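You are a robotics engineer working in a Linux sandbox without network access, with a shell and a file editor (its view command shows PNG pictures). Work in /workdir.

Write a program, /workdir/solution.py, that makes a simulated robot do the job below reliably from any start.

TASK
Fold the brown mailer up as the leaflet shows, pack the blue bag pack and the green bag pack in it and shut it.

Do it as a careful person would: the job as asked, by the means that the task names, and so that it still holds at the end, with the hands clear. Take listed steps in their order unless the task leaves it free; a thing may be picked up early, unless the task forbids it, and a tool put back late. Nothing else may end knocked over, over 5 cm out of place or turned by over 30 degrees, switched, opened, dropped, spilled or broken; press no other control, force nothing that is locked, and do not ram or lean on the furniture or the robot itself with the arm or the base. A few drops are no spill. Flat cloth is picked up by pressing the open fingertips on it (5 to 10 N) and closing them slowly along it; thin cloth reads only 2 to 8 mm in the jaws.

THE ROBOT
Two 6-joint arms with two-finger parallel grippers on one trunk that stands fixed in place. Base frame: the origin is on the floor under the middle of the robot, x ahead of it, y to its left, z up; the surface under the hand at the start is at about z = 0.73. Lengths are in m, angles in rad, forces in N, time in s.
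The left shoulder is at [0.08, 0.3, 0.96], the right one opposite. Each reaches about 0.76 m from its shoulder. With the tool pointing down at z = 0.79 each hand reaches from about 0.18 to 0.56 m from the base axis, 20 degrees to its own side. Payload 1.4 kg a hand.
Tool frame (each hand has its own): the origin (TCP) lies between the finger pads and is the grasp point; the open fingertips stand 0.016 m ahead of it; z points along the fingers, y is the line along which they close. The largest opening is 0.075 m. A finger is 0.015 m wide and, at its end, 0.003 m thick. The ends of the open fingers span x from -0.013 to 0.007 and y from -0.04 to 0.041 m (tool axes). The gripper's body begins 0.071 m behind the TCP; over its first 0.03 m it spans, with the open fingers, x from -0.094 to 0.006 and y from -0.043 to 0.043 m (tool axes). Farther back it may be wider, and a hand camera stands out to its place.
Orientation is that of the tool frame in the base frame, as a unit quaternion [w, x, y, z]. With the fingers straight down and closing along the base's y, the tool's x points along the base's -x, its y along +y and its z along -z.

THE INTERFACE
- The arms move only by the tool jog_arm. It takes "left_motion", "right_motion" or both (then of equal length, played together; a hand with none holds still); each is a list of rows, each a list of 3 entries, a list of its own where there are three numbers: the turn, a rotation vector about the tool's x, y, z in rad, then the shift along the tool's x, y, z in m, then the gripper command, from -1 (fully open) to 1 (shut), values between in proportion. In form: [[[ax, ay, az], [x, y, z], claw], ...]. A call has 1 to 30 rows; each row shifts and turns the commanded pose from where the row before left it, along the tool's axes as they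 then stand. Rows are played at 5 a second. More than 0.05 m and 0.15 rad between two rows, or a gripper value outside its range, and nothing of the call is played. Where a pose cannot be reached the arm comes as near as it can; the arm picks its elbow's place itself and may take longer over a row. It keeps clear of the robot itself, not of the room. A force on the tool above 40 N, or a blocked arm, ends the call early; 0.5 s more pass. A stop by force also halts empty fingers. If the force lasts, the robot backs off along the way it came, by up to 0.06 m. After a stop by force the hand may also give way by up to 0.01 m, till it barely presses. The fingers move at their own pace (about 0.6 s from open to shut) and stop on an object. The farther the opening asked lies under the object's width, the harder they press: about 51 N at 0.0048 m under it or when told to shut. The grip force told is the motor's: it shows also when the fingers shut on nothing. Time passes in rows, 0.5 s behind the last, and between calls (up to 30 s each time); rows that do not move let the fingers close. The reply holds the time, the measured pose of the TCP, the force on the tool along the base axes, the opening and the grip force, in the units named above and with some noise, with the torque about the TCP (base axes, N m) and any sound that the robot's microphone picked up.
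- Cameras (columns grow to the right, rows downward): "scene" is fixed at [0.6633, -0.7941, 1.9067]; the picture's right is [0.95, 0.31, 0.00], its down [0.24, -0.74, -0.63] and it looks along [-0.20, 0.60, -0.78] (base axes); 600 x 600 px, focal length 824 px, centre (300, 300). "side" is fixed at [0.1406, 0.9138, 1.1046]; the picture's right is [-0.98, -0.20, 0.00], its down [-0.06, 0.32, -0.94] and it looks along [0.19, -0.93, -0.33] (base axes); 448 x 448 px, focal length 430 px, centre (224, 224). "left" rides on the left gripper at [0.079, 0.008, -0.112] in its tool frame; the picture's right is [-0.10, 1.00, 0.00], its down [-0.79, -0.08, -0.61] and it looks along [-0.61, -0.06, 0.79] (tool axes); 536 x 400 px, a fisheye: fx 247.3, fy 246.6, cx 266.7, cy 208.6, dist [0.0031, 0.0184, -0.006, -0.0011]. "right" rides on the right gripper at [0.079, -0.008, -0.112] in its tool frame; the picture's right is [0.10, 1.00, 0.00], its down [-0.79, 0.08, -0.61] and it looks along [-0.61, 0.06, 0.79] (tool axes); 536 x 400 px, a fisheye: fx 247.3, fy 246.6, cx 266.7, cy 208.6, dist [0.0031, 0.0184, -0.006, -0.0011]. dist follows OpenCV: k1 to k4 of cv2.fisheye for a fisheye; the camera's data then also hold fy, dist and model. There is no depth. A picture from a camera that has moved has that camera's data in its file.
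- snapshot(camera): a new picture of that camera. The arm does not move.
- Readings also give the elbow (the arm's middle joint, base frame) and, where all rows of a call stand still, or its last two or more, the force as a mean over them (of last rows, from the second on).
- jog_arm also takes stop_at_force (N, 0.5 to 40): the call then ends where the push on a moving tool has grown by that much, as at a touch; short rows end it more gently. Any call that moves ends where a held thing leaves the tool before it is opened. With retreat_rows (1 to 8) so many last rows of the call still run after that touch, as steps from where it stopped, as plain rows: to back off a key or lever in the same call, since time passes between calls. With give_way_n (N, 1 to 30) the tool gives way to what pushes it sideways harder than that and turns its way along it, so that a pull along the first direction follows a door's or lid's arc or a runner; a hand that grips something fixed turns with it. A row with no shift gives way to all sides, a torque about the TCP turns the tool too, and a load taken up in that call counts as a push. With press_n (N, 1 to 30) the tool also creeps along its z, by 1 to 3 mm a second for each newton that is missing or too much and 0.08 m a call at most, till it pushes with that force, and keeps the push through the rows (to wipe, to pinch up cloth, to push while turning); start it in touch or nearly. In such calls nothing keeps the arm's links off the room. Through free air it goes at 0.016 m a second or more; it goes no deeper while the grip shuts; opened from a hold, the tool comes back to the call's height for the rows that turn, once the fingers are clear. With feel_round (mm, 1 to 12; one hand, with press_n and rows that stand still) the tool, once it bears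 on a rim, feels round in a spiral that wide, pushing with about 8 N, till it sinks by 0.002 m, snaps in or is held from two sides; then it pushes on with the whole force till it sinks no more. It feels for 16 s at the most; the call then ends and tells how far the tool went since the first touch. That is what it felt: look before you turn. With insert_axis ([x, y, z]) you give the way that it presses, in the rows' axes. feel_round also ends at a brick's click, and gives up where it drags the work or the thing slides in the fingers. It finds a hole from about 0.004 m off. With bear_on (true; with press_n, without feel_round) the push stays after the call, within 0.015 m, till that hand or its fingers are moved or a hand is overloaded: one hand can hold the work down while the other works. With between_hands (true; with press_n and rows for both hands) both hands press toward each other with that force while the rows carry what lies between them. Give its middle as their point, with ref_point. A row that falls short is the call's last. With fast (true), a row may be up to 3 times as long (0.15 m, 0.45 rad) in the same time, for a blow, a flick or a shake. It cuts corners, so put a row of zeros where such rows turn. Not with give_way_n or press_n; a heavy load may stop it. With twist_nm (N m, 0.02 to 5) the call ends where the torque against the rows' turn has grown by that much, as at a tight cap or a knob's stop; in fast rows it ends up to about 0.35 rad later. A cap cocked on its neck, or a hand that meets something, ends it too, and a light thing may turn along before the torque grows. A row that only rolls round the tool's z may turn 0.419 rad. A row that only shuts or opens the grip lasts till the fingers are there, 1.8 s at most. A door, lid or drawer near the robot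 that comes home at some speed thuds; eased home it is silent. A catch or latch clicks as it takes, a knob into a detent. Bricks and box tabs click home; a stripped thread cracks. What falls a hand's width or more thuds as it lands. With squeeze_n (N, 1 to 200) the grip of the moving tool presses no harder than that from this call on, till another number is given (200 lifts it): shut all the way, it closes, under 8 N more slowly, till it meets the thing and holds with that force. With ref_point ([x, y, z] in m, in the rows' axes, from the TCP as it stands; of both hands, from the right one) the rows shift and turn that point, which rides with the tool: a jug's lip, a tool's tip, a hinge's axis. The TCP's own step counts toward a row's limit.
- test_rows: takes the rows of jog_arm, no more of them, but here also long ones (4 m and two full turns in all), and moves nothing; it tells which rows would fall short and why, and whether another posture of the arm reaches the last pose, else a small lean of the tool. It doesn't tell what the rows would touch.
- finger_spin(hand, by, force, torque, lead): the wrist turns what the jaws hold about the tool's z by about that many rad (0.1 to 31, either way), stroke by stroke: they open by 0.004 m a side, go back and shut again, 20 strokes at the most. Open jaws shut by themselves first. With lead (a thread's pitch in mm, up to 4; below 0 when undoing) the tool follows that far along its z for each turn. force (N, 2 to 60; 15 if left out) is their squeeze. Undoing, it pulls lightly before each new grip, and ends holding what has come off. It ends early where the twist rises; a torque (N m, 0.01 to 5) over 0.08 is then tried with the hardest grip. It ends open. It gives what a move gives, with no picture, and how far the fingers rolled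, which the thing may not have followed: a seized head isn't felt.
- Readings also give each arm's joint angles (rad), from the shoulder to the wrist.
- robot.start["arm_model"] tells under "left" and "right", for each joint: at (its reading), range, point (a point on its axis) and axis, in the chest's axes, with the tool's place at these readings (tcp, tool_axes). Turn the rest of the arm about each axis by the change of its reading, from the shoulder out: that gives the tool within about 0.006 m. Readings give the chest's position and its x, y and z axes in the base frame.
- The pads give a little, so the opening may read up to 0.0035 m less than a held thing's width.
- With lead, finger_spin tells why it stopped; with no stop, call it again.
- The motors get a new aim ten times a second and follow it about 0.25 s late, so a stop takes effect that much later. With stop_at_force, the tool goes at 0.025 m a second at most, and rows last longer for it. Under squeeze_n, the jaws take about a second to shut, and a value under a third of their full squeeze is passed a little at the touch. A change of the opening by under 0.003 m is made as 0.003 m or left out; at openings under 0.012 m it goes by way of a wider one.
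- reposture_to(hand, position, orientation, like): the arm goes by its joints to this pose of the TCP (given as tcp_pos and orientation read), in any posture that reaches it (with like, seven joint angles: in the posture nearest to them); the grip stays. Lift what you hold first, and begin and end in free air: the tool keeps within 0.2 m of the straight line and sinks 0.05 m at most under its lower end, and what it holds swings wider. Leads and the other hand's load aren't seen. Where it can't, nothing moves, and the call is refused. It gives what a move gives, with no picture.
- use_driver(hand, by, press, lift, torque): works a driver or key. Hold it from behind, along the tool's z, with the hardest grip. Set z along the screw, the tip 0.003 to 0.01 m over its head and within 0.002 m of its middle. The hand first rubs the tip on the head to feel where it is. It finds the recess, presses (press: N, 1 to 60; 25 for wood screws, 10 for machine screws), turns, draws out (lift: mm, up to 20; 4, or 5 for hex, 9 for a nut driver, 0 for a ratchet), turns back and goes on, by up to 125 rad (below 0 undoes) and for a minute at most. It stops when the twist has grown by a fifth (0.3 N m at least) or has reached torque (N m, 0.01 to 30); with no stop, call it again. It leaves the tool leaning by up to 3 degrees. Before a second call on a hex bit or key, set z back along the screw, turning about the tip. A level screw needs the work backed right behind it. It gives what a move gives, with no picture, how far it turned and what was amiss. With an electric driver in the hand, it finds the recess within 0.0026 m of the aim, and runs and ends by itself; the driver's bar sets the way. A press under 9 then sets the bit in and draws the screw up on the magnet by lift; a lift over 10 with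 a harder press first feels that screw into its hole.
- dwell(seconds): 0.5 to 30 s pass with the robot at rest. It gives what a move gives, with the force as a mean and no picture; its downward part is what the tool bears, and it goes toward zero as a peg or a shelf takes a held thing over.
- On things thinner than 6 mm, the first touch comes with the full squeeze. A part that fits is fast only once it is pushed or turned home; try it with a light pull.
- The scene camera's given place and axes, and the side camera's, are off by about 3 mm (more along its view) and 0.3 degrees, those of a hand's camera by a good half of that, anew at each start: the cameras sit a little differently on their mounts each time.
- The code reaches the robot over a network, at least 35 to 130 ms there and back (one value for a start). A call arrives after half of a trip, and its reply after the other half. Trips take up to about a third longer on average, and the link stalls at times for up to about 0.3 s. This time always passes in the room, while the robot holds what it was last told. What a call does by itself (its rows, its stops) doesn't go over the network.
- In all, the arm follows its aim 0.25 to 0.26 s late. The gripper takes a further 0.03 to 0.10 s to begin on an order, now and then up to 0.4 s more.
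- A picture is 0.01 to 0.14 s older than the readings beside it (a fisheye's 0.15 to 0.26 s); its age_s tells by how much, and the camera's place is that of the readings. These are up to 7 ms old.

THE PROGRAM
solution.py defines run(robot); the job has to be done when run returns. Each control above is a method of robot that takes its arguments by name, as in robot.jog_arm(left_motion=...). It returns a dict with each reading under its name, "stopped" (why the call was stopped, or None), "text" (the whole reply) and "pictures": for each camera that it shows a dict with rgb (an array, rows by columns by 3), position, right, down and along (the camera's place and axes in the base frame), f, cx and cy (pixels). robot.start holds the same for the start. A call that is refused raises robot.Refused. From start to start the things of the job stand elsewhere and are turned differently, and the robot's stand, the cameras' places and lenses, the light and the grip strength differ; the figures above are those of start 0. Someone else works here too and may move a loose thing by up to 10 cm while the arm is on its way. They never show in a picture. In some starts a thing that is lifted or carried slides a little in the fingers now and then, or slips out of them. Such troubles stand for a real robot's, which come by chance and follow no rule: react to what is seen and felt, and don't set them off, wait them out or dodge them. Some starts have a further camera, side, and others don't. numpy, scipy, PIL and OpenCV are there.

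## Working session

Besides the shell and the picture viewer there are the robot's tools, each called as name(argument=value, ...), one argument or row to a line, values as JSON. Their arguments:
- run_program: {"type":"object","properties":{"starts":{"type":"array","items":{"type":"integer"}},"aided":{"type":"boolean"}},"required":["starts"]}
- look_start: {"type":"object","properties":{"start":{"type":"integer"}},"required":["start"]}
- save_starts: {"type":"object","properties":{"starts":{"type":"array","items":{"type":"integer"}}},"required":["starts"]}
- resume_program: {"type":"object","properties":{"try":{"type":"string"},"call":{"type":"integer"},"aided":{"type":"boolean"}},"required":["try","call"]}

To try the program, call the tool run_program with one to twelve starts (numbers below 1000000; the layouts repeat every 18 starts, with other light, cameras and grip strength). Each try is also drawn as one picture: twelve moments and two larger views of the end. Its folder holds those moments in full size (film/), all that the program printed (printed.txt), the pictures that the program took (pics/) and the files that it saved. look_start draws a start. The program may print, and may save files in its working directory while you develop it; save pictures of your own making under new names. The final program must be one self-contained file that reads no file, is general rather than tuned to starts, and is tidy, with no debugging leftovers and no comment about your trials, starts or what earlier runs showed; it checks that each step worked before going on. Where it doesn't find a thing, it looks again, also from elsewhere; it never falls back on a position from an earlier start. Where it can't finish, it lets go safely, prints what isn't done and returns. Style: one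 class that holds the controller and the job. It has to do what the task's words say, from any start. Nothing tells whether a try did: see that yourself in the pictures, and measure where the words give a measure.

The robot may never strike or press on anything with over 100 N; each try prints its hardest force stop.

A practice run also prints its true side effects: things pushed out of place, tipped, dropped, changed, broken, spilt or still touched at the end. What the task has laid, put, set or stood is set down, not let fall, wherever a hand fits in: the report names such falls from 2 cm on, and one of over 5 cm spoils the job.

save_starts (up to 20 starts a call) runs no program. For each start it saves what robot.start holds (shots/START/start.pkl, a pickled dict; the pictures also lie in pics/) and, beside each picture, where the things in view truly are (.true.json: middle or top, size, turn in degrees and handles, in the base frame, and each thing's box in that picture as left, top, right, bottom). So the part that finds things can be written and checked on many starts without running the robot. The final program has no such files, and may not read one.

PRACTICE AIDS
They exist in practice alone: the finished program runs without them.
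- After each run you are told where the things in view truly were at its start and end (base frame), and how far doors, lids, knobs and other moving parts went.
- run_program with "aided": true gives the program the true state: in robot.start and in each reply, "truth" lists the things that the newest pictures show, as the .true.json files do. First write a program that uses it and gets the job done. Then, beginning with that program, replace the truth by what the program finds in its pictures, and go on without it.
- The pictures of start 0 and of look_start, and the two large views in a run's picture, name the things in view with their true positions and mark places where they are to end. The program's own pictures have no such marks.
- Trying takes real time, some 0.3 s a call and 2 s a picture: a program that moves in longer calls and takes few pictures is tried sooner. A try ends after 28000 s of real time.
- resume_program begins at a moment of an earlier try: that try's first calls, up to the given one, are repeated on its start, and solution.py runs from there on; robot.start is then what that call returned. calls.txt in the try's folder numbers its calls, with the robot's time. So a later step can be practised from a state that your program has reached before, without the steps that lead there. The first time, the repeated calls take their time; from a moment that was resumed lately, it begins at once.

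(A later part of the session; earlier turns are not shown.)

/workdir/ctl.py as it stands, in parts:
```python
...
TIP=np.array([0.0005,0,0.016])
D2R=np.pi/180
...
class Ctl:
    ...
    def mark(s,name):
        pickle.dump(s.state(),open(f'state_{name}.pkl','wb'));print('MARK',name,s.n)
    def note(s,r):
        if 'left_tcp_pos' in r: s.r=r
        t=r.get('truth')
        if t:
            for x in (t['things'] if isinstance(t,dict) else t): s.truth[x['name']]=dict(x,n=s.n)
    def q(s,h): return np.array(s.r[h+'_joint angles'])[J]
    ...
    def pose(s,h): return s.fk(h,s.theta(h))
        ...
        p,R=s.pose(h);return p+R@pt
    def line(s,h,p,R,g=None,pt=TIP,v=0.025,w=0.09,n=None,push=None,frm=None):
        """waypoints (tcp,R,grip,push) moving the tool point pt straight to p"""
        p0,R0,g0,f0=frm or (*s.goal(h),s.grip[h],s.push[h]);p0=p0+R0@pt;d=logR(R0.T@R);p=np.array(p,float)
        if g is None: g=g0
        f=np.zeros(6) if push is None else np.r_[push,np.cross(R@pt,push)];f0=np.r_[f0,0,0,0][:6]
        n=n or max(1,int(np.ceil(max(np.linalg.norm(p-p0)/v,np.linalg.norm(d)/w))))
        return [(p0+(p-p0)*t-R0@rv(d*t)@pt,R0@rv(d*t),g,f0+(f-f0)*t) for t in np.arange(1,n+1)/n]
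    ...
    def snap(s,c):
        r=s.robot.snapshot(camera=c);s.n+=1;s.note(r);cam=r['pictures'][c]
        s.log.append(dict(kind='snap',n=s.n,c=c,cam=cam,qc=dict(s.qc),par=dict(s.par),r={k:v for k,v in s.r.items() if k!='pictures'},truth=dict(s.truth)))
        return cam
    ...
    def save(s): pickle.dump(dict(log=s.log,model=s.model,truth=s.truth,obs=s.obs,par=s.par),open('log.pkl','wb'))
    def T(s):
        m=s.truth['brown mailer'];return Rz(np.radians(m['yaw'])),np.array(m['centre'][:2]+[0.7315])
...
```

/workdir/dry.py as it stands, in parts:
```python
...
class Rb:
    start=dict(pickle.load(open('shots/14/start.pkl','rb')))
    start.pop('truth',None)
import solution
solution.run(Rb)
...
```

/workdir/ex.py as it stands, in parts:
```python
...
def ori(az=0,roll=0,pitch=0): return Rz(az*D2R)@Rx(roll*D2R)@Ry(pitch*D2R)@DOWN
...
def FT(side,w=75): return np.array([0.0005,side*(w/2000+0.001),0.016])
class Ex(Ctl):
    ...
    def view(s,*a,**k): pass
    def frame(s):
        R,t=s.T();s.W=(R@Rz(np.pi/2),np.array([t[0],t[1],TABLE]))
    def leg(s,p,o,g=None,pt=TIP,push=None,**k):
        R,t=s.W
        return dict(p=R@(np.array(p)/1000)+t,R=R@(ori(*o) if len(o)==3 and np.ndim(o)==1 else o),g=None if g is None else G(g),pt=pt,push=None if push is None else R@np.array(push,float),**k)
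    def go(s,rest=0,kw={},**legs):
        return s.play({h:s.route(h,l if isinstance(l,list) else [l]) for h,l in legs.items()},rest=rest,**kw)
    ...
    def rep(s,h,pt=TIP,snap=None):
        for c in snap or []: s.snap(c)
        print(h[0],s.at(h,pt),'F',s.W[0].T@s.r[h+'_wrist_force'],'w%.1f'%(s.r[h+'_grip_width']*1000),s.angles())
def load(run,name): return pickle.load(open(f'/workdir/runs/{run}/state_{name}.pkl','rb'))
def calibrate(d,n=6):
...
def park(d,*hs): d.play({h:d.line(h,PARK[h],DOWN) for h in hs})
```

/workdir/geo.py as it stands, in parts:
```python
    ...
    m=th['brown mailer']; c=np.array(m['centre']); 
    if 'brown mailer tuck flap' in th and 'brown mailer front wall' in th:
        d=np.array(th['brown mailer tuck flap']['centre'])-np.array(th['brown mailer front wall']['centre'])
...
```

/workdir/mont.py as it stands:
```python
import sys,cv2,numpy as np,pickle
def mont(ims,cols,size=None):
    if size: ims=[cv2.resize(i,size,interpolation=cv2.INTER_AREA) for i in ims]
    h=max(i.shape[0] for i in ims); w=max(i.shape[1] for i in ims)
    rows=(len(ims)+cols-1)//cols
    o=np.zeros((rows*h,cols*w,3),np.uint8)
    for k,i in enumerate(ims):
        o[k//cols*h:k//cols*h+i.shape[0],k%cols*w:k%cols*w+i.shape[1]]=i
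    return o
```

```bash
cd /workdir
cat > solution.py <<'E'
import sys; sys.path.insert(0,'/workdir')
from ex import *
def run(robot):
    d=Ex(robot,load('023_start14','b'));d.frame();L=d.leg
    fw=lambda:d.truth['brown mailer front wall']['now']
    Y=45;o=lambda r:(-90,r,-12);Yw=-66;w=26;f=FT(-1,w)-[0,-.001,0];ow=lambda r:(-90,r,0)
    d.go(left=L((-42,Y,6),o(-8),60,FT(1,70),push=(2,0,-17),n=1),right=L((-125,Yw,4.5),ow(66),w,f,n=3));print(fw())
    d.go(right=L((-93,Yw,4.5),ow(66),w,f,push=(1,0,0),n=4));d.rep('right',f)
    def P(a,r=41,w=0,**k): return L((-54-r*np.cos(a*D2R),Yw,1.5+r*np.sin(a*D2R)),ow(90-a),w,**k)
    d.go(right=[P(20,n=4)|dict(R=d.W[0]@ori(*ow(66)))],rest=2);d.rep('right');print(d.r['right_finger_force'])
    d.go(right=P(26,n=2));d.rep('right')
    d.go(left=[L((-40,Y,6),o(-6),75,FT(1),n=3),L((-30,Y,70),o(-15),75,FT(1)),L((90,Y+30,110),o(-25),75,FT(1))],kw=dict(squeeze_n=200));d.rep('right')
    for a in (40,55,70,85,100,110):
        d.go(right=P(a,w=0));d.rep('right')
    d.view({'fw':110})
    d.go(right=P(90));d.rep('right');d.mark('g')
    d.go(right=P(90,w=40,n=4));d.rep('right')
    d.go(right=P(90,r=90,w=40));d.rep('right',snap=['right','left','scene'])
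    d.mark('f');d.save()
E
python dry.py | grep -v '^[0-9]'
```

```text
  call 45: hands 25 (row 2/12) slab 82 limit 0.72 l 4 11
  call 50: hands 49 (row 2/3) slab 159 limit 0.04 r 4 2
IK! right 0 0.022226799446879605 [0.5 1.3 0.5 1.5 1.7 0.9]
IK! right 1 0.0352943779086628 [0.5 1.4 0.5 1.5 1.8 1. ]
  call 51: hands 37 (row 1/2) slab 159 limit 0.01 r 4 0
  view  l table 108 {}
  view  r table 31 {'fw': -0.5, 'rfe': 0.6}
```

```bash
cd /workdir && python - <<'E'
s=open('/workdir/solution.py').read()
i=s.index("    for a in (40,55");
s=s[:i]+'''    for a in (40,55,70,85,65):
        d.go(right=P(a,w=0));d.rep('right')
    d.go(right=P(65,w=40,n=4));d.rep('right')
    d.go(right=P(65,r=85,w=40));d.frame();Yw=35;ow=lambda r:(-90,r,-15);a0=fw();print('set',a0)
    d.go(right=[P(a0,r=85,w=40),P(a0,r=28,w=40,v=.015),P(a0,r=28,w=0,n=4)]);d.rep('right');d.mark('g')
    for a in (80,95,110,90):
        d.go(right=P(a,r=28,w=0));d.rep('right')
        if a==110:d.view({'fw':110})
    d.go(right=P(90,r=28,w=40,n=4));d.rep('right')
    for k in range(2): d.note(robot.dwell(seconds=15));d.n+=1;print(fw())
    d.go(right=P(90,r=90,w=40));d.rep('right',snap=['right','left','scene'])
    d.mark('f');d.save()
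'''
open('/workdir/solution.py','w').write(s)
s=open('/workdir/dry.py').read()
s=s.replace("    start.pop('truth',None)","    start.pop('truth',None)\n    dwell=staticmethod(lambda **k:{})")
open('/workdir/dry.py','w').write(s)
E
sed 's/a0=fw()/a0=65/' solution.py > /tmp/s.py; cp solution.py /tmp/keep.py; cp /tmp/s.py solution.py; python dry.py | grep -v '^[0-9]'; cp /tmp/keep.py solution.py
```

```text
  call 45: hands 25 (row 2/12) slab 82 limit 0.72 l 4 11
set 65
  call 54: hands 26 (row 2/3) slab 62 limit 0.89 r 3 0
  call 55: hands 1 (row 2/3) slab 80 limit 0.75 r 4 2
  call 56: hands 0 (row 2/3) slab 96 limit 0.27 r 4 2
  view  l table 108 {}
  view  r table 26 {'fw': -1.5}
  call 57: hands 0 (row 0/4) slab 86 limit 0.44 r 4 0
  call 58: hands 1 (row 0/4) slab 86 limit 0.89 r 4 0
  call 61: hands 1 (row 0/3) slab 91 limit 0.7 r 4 2
```

resume_program(
  try="023_start14",
  call=40,
  aided=true,
)

```text
start 14: the program ran to its end; ended at 114 s after 13 calls; force stops 1, the hardest at 40 N; side effects: none; picture: runs/025_start14/film.png
truly, at the start (base frame, m): brown mailer middle [0.445, -0.003, 0.731], turned -71.0 degrees; blue bag pack middle [0.562, 0.377, 0.738], turned 42.0 degrees; brown mailer inside top [0.449, -0.002, 0.733], turned -71.0 degrees; green bag pack middle [0.608, -0.293, 0.738], turned 153.0 degrees; brown mailer left inner wall middle [0.383, 0.175, 0.731], turned to 0.0 degrees (shut 90.0, open 0.0); brown mailer right inner wall middle [0.507, -0.18, 0.731], turned to 0.0 degrees (shut 90.0, open 0.0); brown mailer right front ear middle [0.405, -0.137, 0.731], turned to -0.0 degrees (shut 90.0, open 0.0)
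truly, at the end (base frame, m): brown mailer middle [0.427, -0.004, 0.732], turned -24.0 degrees; blue bag pack middle [0.562, 0.377, 0.738], turned 42.0 degrees; brown mailer inside top [0.429, 0.0, 0.733], turned -24.0 degrees; green bag pack middle [0.608, -0.293, 0.738], turned 153.0 degrees; brown mailer front wall middle [0.396, -0.074, 0.749], turned to 37.1 degrees (shut 90.0, open 0.0); brown mailer left front ear middle [0.292, -0.027, 0.749], turned to 0.1 degrees (shut 90.0, open 0.0); brown mailer left outer wall middle [0.314, 0.046, 0.732], turned to 0.6 degrees (shut 90.0, open 0.0); brown mailer left back ear middle [0.356, 0.118, 0.732], turned to 1.1 degrees (shut 90.0, open 0.0); brown mailer right front ear middle [0.5, -0.12, 0.749], turned to 0.1 degrees (shut 90.0, open 0.0); brown mailer left wall top middle [0.284, 0.06, 0.732], turned to 0.1 degrees (shut 90.0, open 0.0); brown mailer back wall middle [0.461, 0.073, 0.731], turned to 0.0 degrees (shut 90.0, open 0.0); brown mailer left lid wing middle [0.4, 0.19, 0.732], turned to 1.4 degrees (shut 90.0, open 0.0); brown mailer left inner wall middle [0.255, 0.073, 0.732], turned to 0.0 degrees (shut 90.0, open 0.0); brown mailer lid middle [0.494, 0.148, 0.732], turned to 0.4 degrees (shut 90.0, open 0.0); brown mailer right outer wall middle [0.539, -0.054, 0.732], turned to 0.2 degrees (shut 90.0, open 0.0); brown mailer right wall top middle [0.569, -0.067, 0.732], turned to -0.1 degrees (shut 90.0, open 0.0)
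truly, parts that move: brown mailer left inner wall turns from 90 (shut) to 0 (open) degrees: 0 at the start, 0 to 0 on the way, 0 at the end; brown mailer right inner wall turns from 90 (shut) to 0 (open) degrees: 0 at the start, 0 to 0 on the way, -0 at the end; brown mailer right front ear turns from 90 (shut) to 0 (open) degrees: -0 at the start, -0 to 0.1 on the way, 0.1 at the end; brown mailer left lid wing turns from 90 (shut) to 0 (open) degrees: 0 at the start, 0 to 1.4 on the way, 1.4 at the end; brown mailer left back ear turns from 90 (shut) to 0 (open) degrees: 0 at the start, 0 to 1.1 on the way, 1.1 at the end; brown mailer tuck flap turns from 90 (shut) to 0 (open) degrees: 0 at the start, 0 to 0 on the way, 0 at the end; brown mailer lid turns from 90 (shut) to 0 (open) degrees: 0 at the start, 0 to 0.4 on the way, 0.4 at the end; brown mailer left wall top turns from 90 (shut) to 0 (open) degrees: 0.1 at the start, 0.1 to 0.1 on the way, 0.1 at the end
11.4
r [-92.7 -65.4   5. ] F [-2.9  2.   3.5] w26.9 [42] [0.427, -0.006, 0.731] -26 t0 fw=11
r [-86.9 -68.   15.5] F [ 8.3 -1.7 -0.9] w2.5 [43] [0.427, -0.005, 0.731] -25 t0 fw=22
50.1
r [-88.5 -68.5  17.5] F [ 3.8 -0.5 -5.4] w2.5 [44] [0.427, -0.006, 0.731] -26 t0 fw=25
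r [-87.2 -66.8  22.9] F [ 0.9 -1.2 -2.8] w2.5 [45] [0.426, -0.006, 0.734] -25 t2 bw=2 fw=23
r [-76.3 -70.7  44.6] F [-0.8  0.4 -0.7] w2.5 [46] [0.431, -0.002, 0.744] -24 t9 bw=6 fw=26 lbe=1 llW=1
r [-64.8 -69.6  50.5] F [ 0.  -0.3 -1.5] w2.5 [47] [0.431, 0.002, 0.742] -24 t9 bw=7 fw=41 lbe=1 llW=1
r [-53.8 -68.5  49.4] F [-2.8  3.3  1.7] w2.5 [48] [0.432, 0.006, 0.739] -25 t7 bw=6 fw=58 lbe=1 llW=1?
r [-43.  -70.5  47.8] F [-3.4  3.3  1.3] w2.5 [49] [0.435, 0.006, 0.736] -25 t5 bw=5 fw=75 lbe=1 llW=1?
r [-76.4 -66.4  39.6] F [ 1.9 -2.2 -0.6] w2.5 [50] [0.422, -0.014, 0.733] -25 t2 bw=2 fw=63 lbe=1 llW=1
r [-73.8 -66.4  39.6] F [ 0.8 -0.1 -0.5] w39.6 [51] [0.427, -0.004, 0.732] -24 t0 fw=38 lbe=1 llW=1
set 37.1
STOPPED 53 stopped in row 11 (right hand): the force on the tool passed its limit at 40 N (the readings are from after the stop); the commanded pose is now the measured one []
```

```bash
cd /workdir
python - <<'E'
s=open('/workdir/ctl.py').read()
s=s.replace("push=None,frm=None):","push=None,frm=None,at=None):")
s=s.replace("np.r_[push,np.cross(R@pt,push)]","np.r_[push,np.cross(R@pt+(0 if at is None else at-p),push)]")
open('/workdir/ctl.py','w').write(s)
s=open('/workdir/ex.py').read()
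s=s.replace("pt=TIP,push=None,**k):\n        R,t=s.W\n","pt=TIP,push=None,at=None,**k):\n        R,t=s.W\n        if at is not None: k['at']=R@(np.array(at)/1000)+t\n")
open('/workdir/ex.py','w').write(s)
E
cat > solution.py <<'E'
import sys; sys.path.insert(0,'/workdir')
from ex import *
def run(robot):
    d=Ex(robot,load('023_start14','b'));d.frame();L=d.leg
    fw=lambda:d.truth['brown mailer front wall']['now']
    Y=45;o=lambda r:(-90,r,-12);Yw=-66;w=26;f=FT(-1,w)-[0,-.001,0];ow=lambda r:(-90,r,0)
    d.go(left=L((-42,Y,6),o(-8),60,FT(1,70),push=(2,0,-17),n=1),right=L((-125,Yw,4.5),ow(66),w,f,n=3));print(fw())
    d.go(right=L((-93,Yw,4.5),ow(66),w,f,push=(1,0,0),n=4));d.rep('right',f)
    def P(a,r=41,w=0,F=0,M=.35,**k): return L((-54-r*np.cos(a*D2R),Yw,1.5+r*np.sin(a*D2R)),ow(90-a),w,push=(0,0,-F),at=(-54+1000*M/max(F,1),Yw,0),**k)
    d.go(right=[P(20,n=4)|dict(R=d.W[0]@ori(*ow(66)))],rest=2);d.rep('right')
    d.go(right=P(28,n=3,F=6));d.rep('right')
    d.go(left=[L((-40,Y,6),o(-6),75,FT(1),n=3),L((-30,Y,70),o(-15),75,FT(1)),L((190,Y+30,110),o(-25),75,FT(1))],kw=dict(squeeze_n=200));d.rep('right')
    def hand(h): return round(90-np.degrees(np.arctan2((d.W[0].T@d.pose(h)[1][:,2])[0],-(d.W[0].T@d.pose(h)[1][:,2])[2])),1)
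    def lag(h): return np.degrees(d.qc[h]-d.q(h))
    for a in (45,65,85):
        d.go(right=P(a,F=7));d.rep('right');print(hand('right'),lag('right'))
    d.go(right=[P(60,F=4,M=.1),P(55,w=30,n=4)]);d.rep('right')
    d.go(right=P(55,r=85,w=30));d.frame();Yw=35;ow=lambda r:(-90,r,-15);a0=45 if d.DRY else fw();print('set',a0)
    d.go(right=[P(a0,r=85,w=26),P(a0,r=30,w=26,v=.015),P(a0,r=30,w=0,n=4)]);d.rep('right');d.view({'fw':a0});d.mark('g')
    for a,b in ((85,50),(100,55),(115,65)):
        d.go(right=[P(x,r=30,F=8,M=.45) for x in np.linspace(b,a,4)[1:]]);d.rep('right');print(hand('right'),lag('right'))
        d.go(right=[P(b+5,r=30,F=4,M=0),P(b+5,r=30,w=26,n=3)]);d.rep('right');d.go(right=P(b+5,r=30,n=4))
    d.go(right=P(b+5,r=30,w=26,n=3));d.go(right=P(b+5,r=90,w=26));park(d,'right');d.snap('scene');d.rep('right')
    d.mark('f');d.save()
E
python dry.py | grep -v '^[0-9]'
```

```text
  call 45: hands 25 (row 2/16) slab 82 limit 0.54 l 4 15
set 45
  view  l table 108 {}
  view  r table 20 {'fw': -1.5}
  call 58: hands 1 (row 12/13) slab 56 limit 0.07 r 4 12
  call 59: hands 11 (row 0/12) slab 57 limit 0.27 r 4 0
```

```bash
cd /workdir; ls; echo ------; cat solution.py
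```

```text
__pycache__
a1.py
a2.py
a3.py
a4.py
a5.py
a6.py
a7.py
a8.py
blank.py
chk.py
ctl.py
dev.py
dry.py
e1.py
ex.py
geo.py
kin.py
lg.py
model.py
mont.py
outl.py
pics
runs
shots
show.py
solution.py
start0
v
vis.py
------
import sys; sys.path.insert(0,'/workdir')
from ex import *
def run(robot):
    d=Ex(robot,load('023_start14','b'));d.frame();L=d.leg
    fw=lambda:d.truth['brown mailer front wall']['now']
    Y=45;o=lambda r:(-90,r,-12);Yw=-66;w=26;f=FT(-1,w)-[0,-.001,0];ow=lambda r:(-90,r,0)
    d.go(left=L((-42,Y,6),o(-8),60,FT(1,70),push=(2,0,-17),n=1),right=L((-125,Yw,4.5),ow(66),w,f,n=3));print(fw())
    d.go(right=L((-93,Yw,4.5),ow(66),w,f,push=(1,0,0),n=4));d.rep('right',f)
    def P(a,r=41,w=0,F=0,M=.35,**k): return L((-54-r*np.cos(a*D2R),Yw,1.5+r*np.sin(a*D2R)),ow(90-a),w,push=(0,0,-F),at=(-54+1000*M/max(F,1),Yw,0),**k)
    d.go(right=[P(20,n=4)|dict(R=d.W[0]@ori(*ow(66)))],rest=2);d.rep('right')
    d.go(right=P(28,n=3,F=6));d.rep('right')
    d.go(left=[L((-40,Y,6),o(-6),75,FT(1),n=3),L((-30,Y,70),o(-15),75,FT(1)),L((190,Y+30,110),o(-25),75,FT(1))],kw=dict(squeeze_n=200));d.rep('right')
    def hand(h): return round(90-np.degrees(np.arctan2((d.W[0].T@d.pose(h)[1][:,2])[0],-(d.W[0].T@d.pose(h)[1][:,2])[2])),1)
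    def lag(h): return np.degrees(d.qc[h]-d.q(h))
    for a in (45,65,85):
        d.go(right=P(a,F=7));d.rep('right');print(hand('right'),lag('right'))
    d.go(right=[P(60,F=4,M=.1),P(55,w=30,n=4)]);d.rep('right')
    d.go(right=P(55,r=85,w=30));d.frame();Yw=35;ow=lambda r:(-90,r,-15);a0=45 if d.DRY else fw();print('set',a0)
    d.go(right=[P(a0,r=85,w=26),P(a0,r=30,w=26,v=.015),P(a0,r=30,w=0,n=4)]);d.rep('right');d.view({'fw':a0});d.mark('g')
    for a,b in ((85,50),(100,55),(115,65)):
        d.go(right=[P(x,r=30,F=8,M=.45) for x in np.linspace(b,a,4)[1:]]);d.rep('right');print(hand('right'),lag('right'))
        d.go(right=[P(b+5,r=30,F=4,M=0),P(b+5,r=30,w=26,n=3)]);d.rep('right');d.go(right=P(b+5,r=30,n=4))
    d.go(right=P(b+5,r=30,w=26,n=3));d.go(right=P(b+5,r=90,w=26));park(d,'right');d.snap('scene');d.rep('right')
    d.mark('f');d.save()
```

```bash
cd /workdir; cat ctl.py; echo ------; cat ex.py
```

```text
import numpy as np,pickle,time,cv2
from kin import *
from blank import fitcam,moved
np.set_printoptions(precision=1,suppress=True,linewidth=200)
H=('left','right')
TABLE=0.730
TIP=np.array([0.0005,0,0.016])
D2R=np.pi/180
SIG=np.r_[np.array([3,1,1,4,1,4])*D2R,[.015,.015,.006],np.array([.7,1,1])*D2R,[.002]*3,np.array([.3,.3,.3])*D2R,np.array([.1,.1,.1,.15,.15,.15])*D2R,[.004]*6]
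MEAN=np.r_[np.array([0,.8,0,0,0,0])*D2R,[0]*3,np.array([0,-1,0])*D2R,[0]*6,np.array([.2,.1,.1,.25,.23,.2])*D2R,[0]*6]
QMID=np.array([.5,.8,1.3,.7,1.6,0])
KP=np.array([80,80,80,10,10,10.])
class Ctl:
    def __init__(s,robot,state=None):
        s.robot=robot;r=robot.start;s.log=[];s.n=0;s.truth={}
        if state: s.__dict__.update(state)
        else:
            s.model=r['arm_model']
            s.cmd={h:(np.array(r[h+'_tcp_pos']),q2R(r[h+'_orientation'])) for h in H}
            s.grip={h:-1. for h in H}
            s.par={h:MEAN.copy() for h in H};s.obs={h:[] for h in H}
            s.qc={h:np.array(r[h+'_joint angles'])[J] for h in H}
            s.aim={h:s.qc[h].copy() for h in H}
            s.dir={h:np.zeros(6) for h in H}
            s.band={h:np.array([.43,1.5,1.,.7,.72,.85])*D2R for h in H}
            s.bias={h:np.array([0,-.3,0,0,0,0])*D2R for h in H}
            s.push={h:np.zeros(3) for h in H}
        s.K={h:Kin(s.model[h]) for h in H}
        s.note(r)
    def state(s): return pickle.loads(pickle.dumps({k:v for k,v in s.__dict__.items() if k not in('robot','log','K','r')}))
    def mark(s,name):
        pickle.dump(s.state(),open(f'state_{name}.pkl','wb'));print('MARK',name,s.n)
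    def note(s,r):
        if 'left_tcp_pos' in r: s.r=r
        t=r.get('truth')
        if t:
            for x in (t['things'] if isinstance(t,dict) else t): s.truth[x['name']]=dict(x,n=s.n)
    def q(s,h): return np.array(s.r[h+'_joint angles'])[J]
    def link(s,h,q,lag,par=None):
        z=s.par[h] if par is None else par
        return q-z[18:24]*np.tanh(lag/(0.6*s.band[h]))
    def fk(s,h,th,par=None):
        z=s.par[h] if par is None else par;K=s.K[h]
        p,R=K.fk(th+z[:6]+z[24:30]*(th-QMID));B=rv(z[9:12])
        return B@(p-K.pt[0])+K.pt[0]+z[6:9]+B@R@z[12:15],B@R@rv(z[15:18])
    def ik(s,h,p,R,th,margin=0.0):
        z=s.par[h];K=s.K[h];B=rv(z[9:12]);R1=B.T@R@rv(-z[15:18])
        p1=B.T@(p-K.pt[0]-z[6:9])+K.pt[0]-R1@z[12:15]
        q,e=K.ik(p1,R1,th+z[:6],margin=-0.1)
        th=(q-z[:6]+z[24:30]*QMID)/(1+z[24:30])
        out=np.maximum(K.rng[:,0]+margin-th,th-K.rng[:,1]+margin).max()
        return th,e+max(0,out)*0.2
    def theta(s,h): return s.link(h,s.q(h),s.qc[h]-s.q(h))
    def pose(s,h): return s.fk(h,s.theta(h))
    def goal(s,h): return s.fk(h,s.aim[h])
    def tip(s,h,pt=TIP):
        p,R=s.pose(h);return p+R@pt
    def line(s,h,p,R,g=None,pt=TIP,v=0.025,w=0.09,n=None,push=None,frm=None,at=None):
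        """waypoints (tcp,R,grip,push) moving the tool point pt straight to p"""
        p0,R0,g0,f0=frm or (*s.goal(h),s.grip[h],s.push[h]);p0=p0+R0@pt;d=logR(R0.T@R);p=np.array(p,float)
        if g is None: g=g0
        f=np.zeros(6) if push is None else np.r_[push,np.cross(R@pt+(0 if at is None else at-p),push)];f0=np.r_[f0,0,0,0][:6]
        n=n or max(1,int(np.ceil(max(np.linalg.norm(p-p0)/v,np.linalg.norm(d)/w))))
        return [(p0+(p-p0)*t-R0@rv(d*t)@pt,R0@rv(d*t),g,f0+(f-f0)*t) for t in np.arange(1,n+1)/n]
    def route(s,h,legs):
        path=[]
        for l in legs: path+=s.line(h,frm=path[-1] if path else None,**l)
        return path
    def play(s,paths,rest=0,**kw):
        n=max(len(p) for p in paths.values());cs={};s._aims={}
        for h,path in paths.items():
            cs[h]=[];s._aims[h]=[]
            for i in range(n+rest):
                p,R,g,f=path[min(i,len(path)-1)]
                th,e=s.ik(h,p,R,s.aim[h])
                if e>2e-3: print('IK!',h,i,e,th.round(2))
                dq=th-s.aim[h];s.dir[h]=np.clip(s.dir[h]+dq/(0.15*D2R),-1,1);s.aim[h]=th;s._aims[h].append(th)
                Jt=s.K[h].jac(th)[2]
                c=th+s.dir[h]*(s.band[h]+s.par[h][18:24])+s.bias[h]+Jt.T@f/KP
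                cs[h].append((np.clip(c,s.K[h].rng[:,0]+.002,s.K[h].rng[:,1]-.002),g));s.push[h]=f
        return s.send(cs,**kw)
    def send(s,cs,**kw):
        rows={h:[] for h in cs}
        for i in range(len(next(iter(cs.values())))):
            m=1
            for h in cs:
                p,R=s.K[h].fk(cs[h][i][0]);p0,R0=s.cmd[h]
                m=max(m,int(np.ceil(max(np.linalg.norm(p-p0)/0.048,np.linalg.norm(logR(R0.T@R))/0.145))))
            for h in cs:
                c,g=cs[h][i];p,R=s.K[h].fk(c)
                for k in range(m,0,-1):
                    p0,R0=s.cmd[h];d=logR(R0.T@R)/k;u=(p-p0)/k
                    rows[h].append([d.tolist(),(R0.T@u).tolist(),float(g)]);s.cmd[h]=(p0+u,R0@rv(d))
                s.qc[h]=c;s.grip[h]=g
        n=len(next(iter(rows.values())))
        for i in range(0,n,30):
            r=s.robot.jog_arm(**{h+'_motion':rows[h][i:i+30] for h in rows},**kw);s.n+=1;s.note(r)
            s.log.append(dict(kind='jog',n=s.n,qc=dict(s.qc),aim=dict(s.aim),dir=dict(s.dir),r={k:v for k,v in r.items() if k!='pictures'}))
            short=[(k,v) for k,v in r.items() if 'reach' in k]
            if r['stopped'] or short: print('STOPPED',s.n,r['stopped'],short);s.save();raise SystemExit
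            extra=[(k,v) for k,v in r.items() if 'sound' in k or 'hear' in k]
            if extra: print(s.n,extra)
        return r
    def err(s,h,pt=TIP):
        p,R=s.goal(h);return s.tip(h,pt)-p-R@pt
    def trim(s,hs,tol=0.001,tries=3):
        for k in range(tries):
            cs={}
            for h in hs:
                if np.linalg.norm(s.err(h))<tol: continue
                e=s.aim[h]-s.theta(h);c=s.qc[h].copy();q=s.q(h)
                for i in range(6):
                    if abs(e[i])<0.08*D2R: continue
                    if e[i]*s.dir[h][i]>0.5*abs(e[i]): c[i]+=e[i]
                    else:
                        s.dir[h][i]=np.sign(e[i]);c[i]=s.aim[h][i]+s.dir[h][i]*(s.band[h][i]+s.par[h][18+i])+s.bias[h][i]
                cs[h]=[(c,s.grip[h])]*2
            if not cs: break
            s.send(cs)
    def snap(s,c):
        r=s.robot.snapshot(camera=c);s.n+=1;s.note(r);cam=r['pictures'][c]
        s.log.append(dict(kind='snap',n=s.n,c=c,cam=cam,qc=dict(s.qc),par=dict(s.par),r={k:v for k,v in s.r.items() if k!='pictures'},truth=dict(s.truth)))
        return cam
    def mount(s,h,cam):
        p=np.array(s.r[h+'_tcp_pos']);R=q2R(s.r[h+'_orientation'])
        return R.T@(cam['position']-p),R.T@np.array([cam[k] for k in('right','down','along')]).T
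    def placed(s,h,cam):
        t,A=s.mount(h,cam);p,R=s.pose(h);c=dict(cam);c['position']=p+R@t
        c['right'],c['down'],c['along']=(R@A).T
        return c
    def calib(s,h,T):
        cam=s.placed(h,s.snap(h));x,med,n,C=fitcam(cam,T);p,R=s.pose(h)
        pt=cam['position']+x[:3]+rv(x[3:])@(p-cam['position'])
        s.last=((pt-p)*1000,x[3:]/D2R,n)
        s.obs[h].append((s.q(h),s.qc[h]-s.q(h),pt,rv(x[3:])@R));s.refit(h)
    def refit(s,h):
        def f(z):
            o=[]
            for q,lag,pt,Rt in s.obs[h]:
                p,R=s.fk(h,s.link(h,q,lag,z),z);o+=[(p-pt)/0.0007,logR(R@Rt.T)/(0.2*D2R)]
            return np.r_[np.concatenate(o),(z-MEAN)/SIG]
        z=s.par[h].copy()
        for it in range(2):
            r=f(z);Jm=np.array([(f(z+np.eye(len(z))[j]*SIG[j]*.01)-r)/.01 for j in range(len(z))]).T
            z=z-SIG*np.linalg.lstsq(Jm,r,rcond=None)[0]
        s.par[h]=z
    def save(s): pickle.dump(dict(log=s.log,model=s.model,truth=s.truth,obs=s.obs,par=s.par),open('log.pkl','wb'))
    def T(s):
        m=s.truth['brown mailer'];return Rz(np.radians(m['yaw'])),np.array(m['centre'][:2]+[0.7315])
    def angles(s):
        ab=lambda n:''.join(w[0] if w!='wing' else 'W' for w in n.split()[2:])
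        m=s.truth['brown mailer']
        return f"[{s.n}] {m['centre']} {m['yaw']:.0f} t{m['tilt']} "+' '.join(f"{ab(n)}={t['now']:.0f}"+('' if t['n']==s.n else '?') for n,t in sorted(s.truth.items()) if 'now' in t and abs(t['now'])>0.9)
------
from ctl import *
from mont import mont
def ori(az=0,roll=0,pitch=0): return Rz(az*D2R)@Rx(roll*D2R)@Ry(pitch*D2R)@DOWN
def G(w): return 1-2*w/75.
def FT(side,w=75): return np.array([0.0005,side*(w/2000+0.001),0.016])
class Ex(Ctl):
    DRY=False
    def view(s,*a,**k): pass
    def frame(s):
        R,t=s.T();s.W=(R@Rz(np.pi/2),np.array([t[0],t[1],TABLE]))
    def leg(s,p,o,g=None,pt=TIP,push=None,at=None,**k):
        R,t=s.W
        if at is not None: k['at']=R@(np.array(at)/1000)+t
        return dict(p=R@(np.array(p)/1000)+t,R=R@(ori(*o) if len(o)==3 and np.ndim(o)==1 else o),g=None if g is None else G(g),pt=pt,push=None if push is None else R@np.array(push,float),**k)
    def go(s,rest=0,kw={},**legs):
        return s.play({h:s.route(h,l if isinstance(l,list) else [l]) for h,l in legs.items()},rest=rest,**kw)
    def at(s,h,pt=TIP):
        R,t=s.W;return (R.T@(s.tip(h,pt)-t)*1000).round(1)
    def rep(s,h,pt=TIP,snap=None):
        for c in snap or []: s.snap(c)
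        print(h[0],s.at(h,pt),'F',s.W[0].T@s.r[h+'_wrist_force'],'w%.1f'%(s.r[h+'_grip_width']*1000),s.angles())
def load(run,name): return pickle.load(open(f'/workdir/runs/{run}/state_{name}.pkl','rb'))
def calibrate(d,n=6):
    rng=np.random.default_rng(1)
    T=d.T();c=T[1]+T[0]@[0,0.02,0]
    park={'left':np.array([0.3,0.36,0.9]),'right':np.array([0.3,-0.36,0.9])}
    d.play({h:d.line(h,park[h],DOWN) for h in H})
    for h,sg in (('left',1),('right',-1)):
        k=0
        while k<n:
            p=c+[rng.uniform(-.08,.04),sg*rng.uniform(-.03,.14),rng.uniform(0.05,0.11)]
            az=np.arctan2(p[1]-sg*.3,p[0]-.06)
            R=Rz(az+rng.uniform(-1,1)*0.5)@Ry(rng.uniform(-.6,.2))@Rx(rng.uniform(-.6,.6))@DOWN@Rz(rng.uniform(-1.2,1.2))
            path=d.line(h,p,R);q=d.aim[h];ok=True
            for pp,RR,g,f in path:
                q,e=d.ik(h,pp,RR,q,margin=0.08)
                if e>1e-3 or q[2]<0.4: ok=False;break
            if not ok: continue
            d.play({h:path},rest=4);d.calib(h,T);k+=1
        d.play({h:d.line(h,park[h],DOWN)})
    d.mark('cal')
from blank import OUT
def inner_points(m=0.016):
    g=np.stack(np.meshgrid(np.arange(-.21,.211,.01),np.arange(-.11,.27,.01)),-1).reshape(-1,2)
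    return np.array([p for p in g if cv2.pointPolygonTest((OUT*1000).astype(np.float32),tuple(p*1000),True)>m*1000])
INNER=inner_points()
def drag(d,xy,yaw,F=8):
    R,t=d.T();y0=np.arctan2(R[1,0],R[0,0]);dy=(yaw*D2R-y0+np.pi)%(2*np.pi)-np.pi;t1=np.r_[xy,t[2]]
    at=lambda p,u:np.c_[p,np.zeros(len(p))]@Rz(y0+dy*u).T+t+(t1-t)*u+[0,0,.003]
    legs=[{},{},{}]
    for h,sg in(('left',1),('right',-1)):
        mid=at(INNER,.5);p=INNER[[np.argmin(np.hypot(1.5*(mid[:,0]-.4),mid[:,1]-sg*.17-(t[1]+t1[1])/2))]]
        o=ori(-sg*65,0,-25);P=[at(p,u)[0] for u in np.linspace(0,1,13)]
        V=[(b-a)/np.linalg.norm(b-a)*F*.45+[0,0,-F] for a,b in zip(P,P[1:])]
        legs[0][h]=[dict(p=P[0]+[0,0,.03],R=o,g=1)]
        legs[1][h]=[dict(p=P[0],R=o,n=4),dict(p=P[0],R=o,push=(0,0,-F),n=3)]+[dict(p=a,R=o,push=v,n=1) for a,v in zip(P[1:],V)]+[dict(p=P[-1],R=o,push=(0,0,-F),n=2),dict(p=P[-1],R=o,n=2),dict(p=P[-1]+[0,0,.03],R=o,n=2)]
    d.go(**legs[0]);d.go(**legs[1])
    if d.DRY: d.truth['brown mailer'].update(yaw=yaw,centre=list(xy)+[.731])
PARK={'left':np.array([0.3,0.36,0.9]),'right':np.array([0.3,-0.36,0.9])}
def park(d,*hs): d.play({h:d.line(h,PARK[h],DOWN) for h in hs})
```

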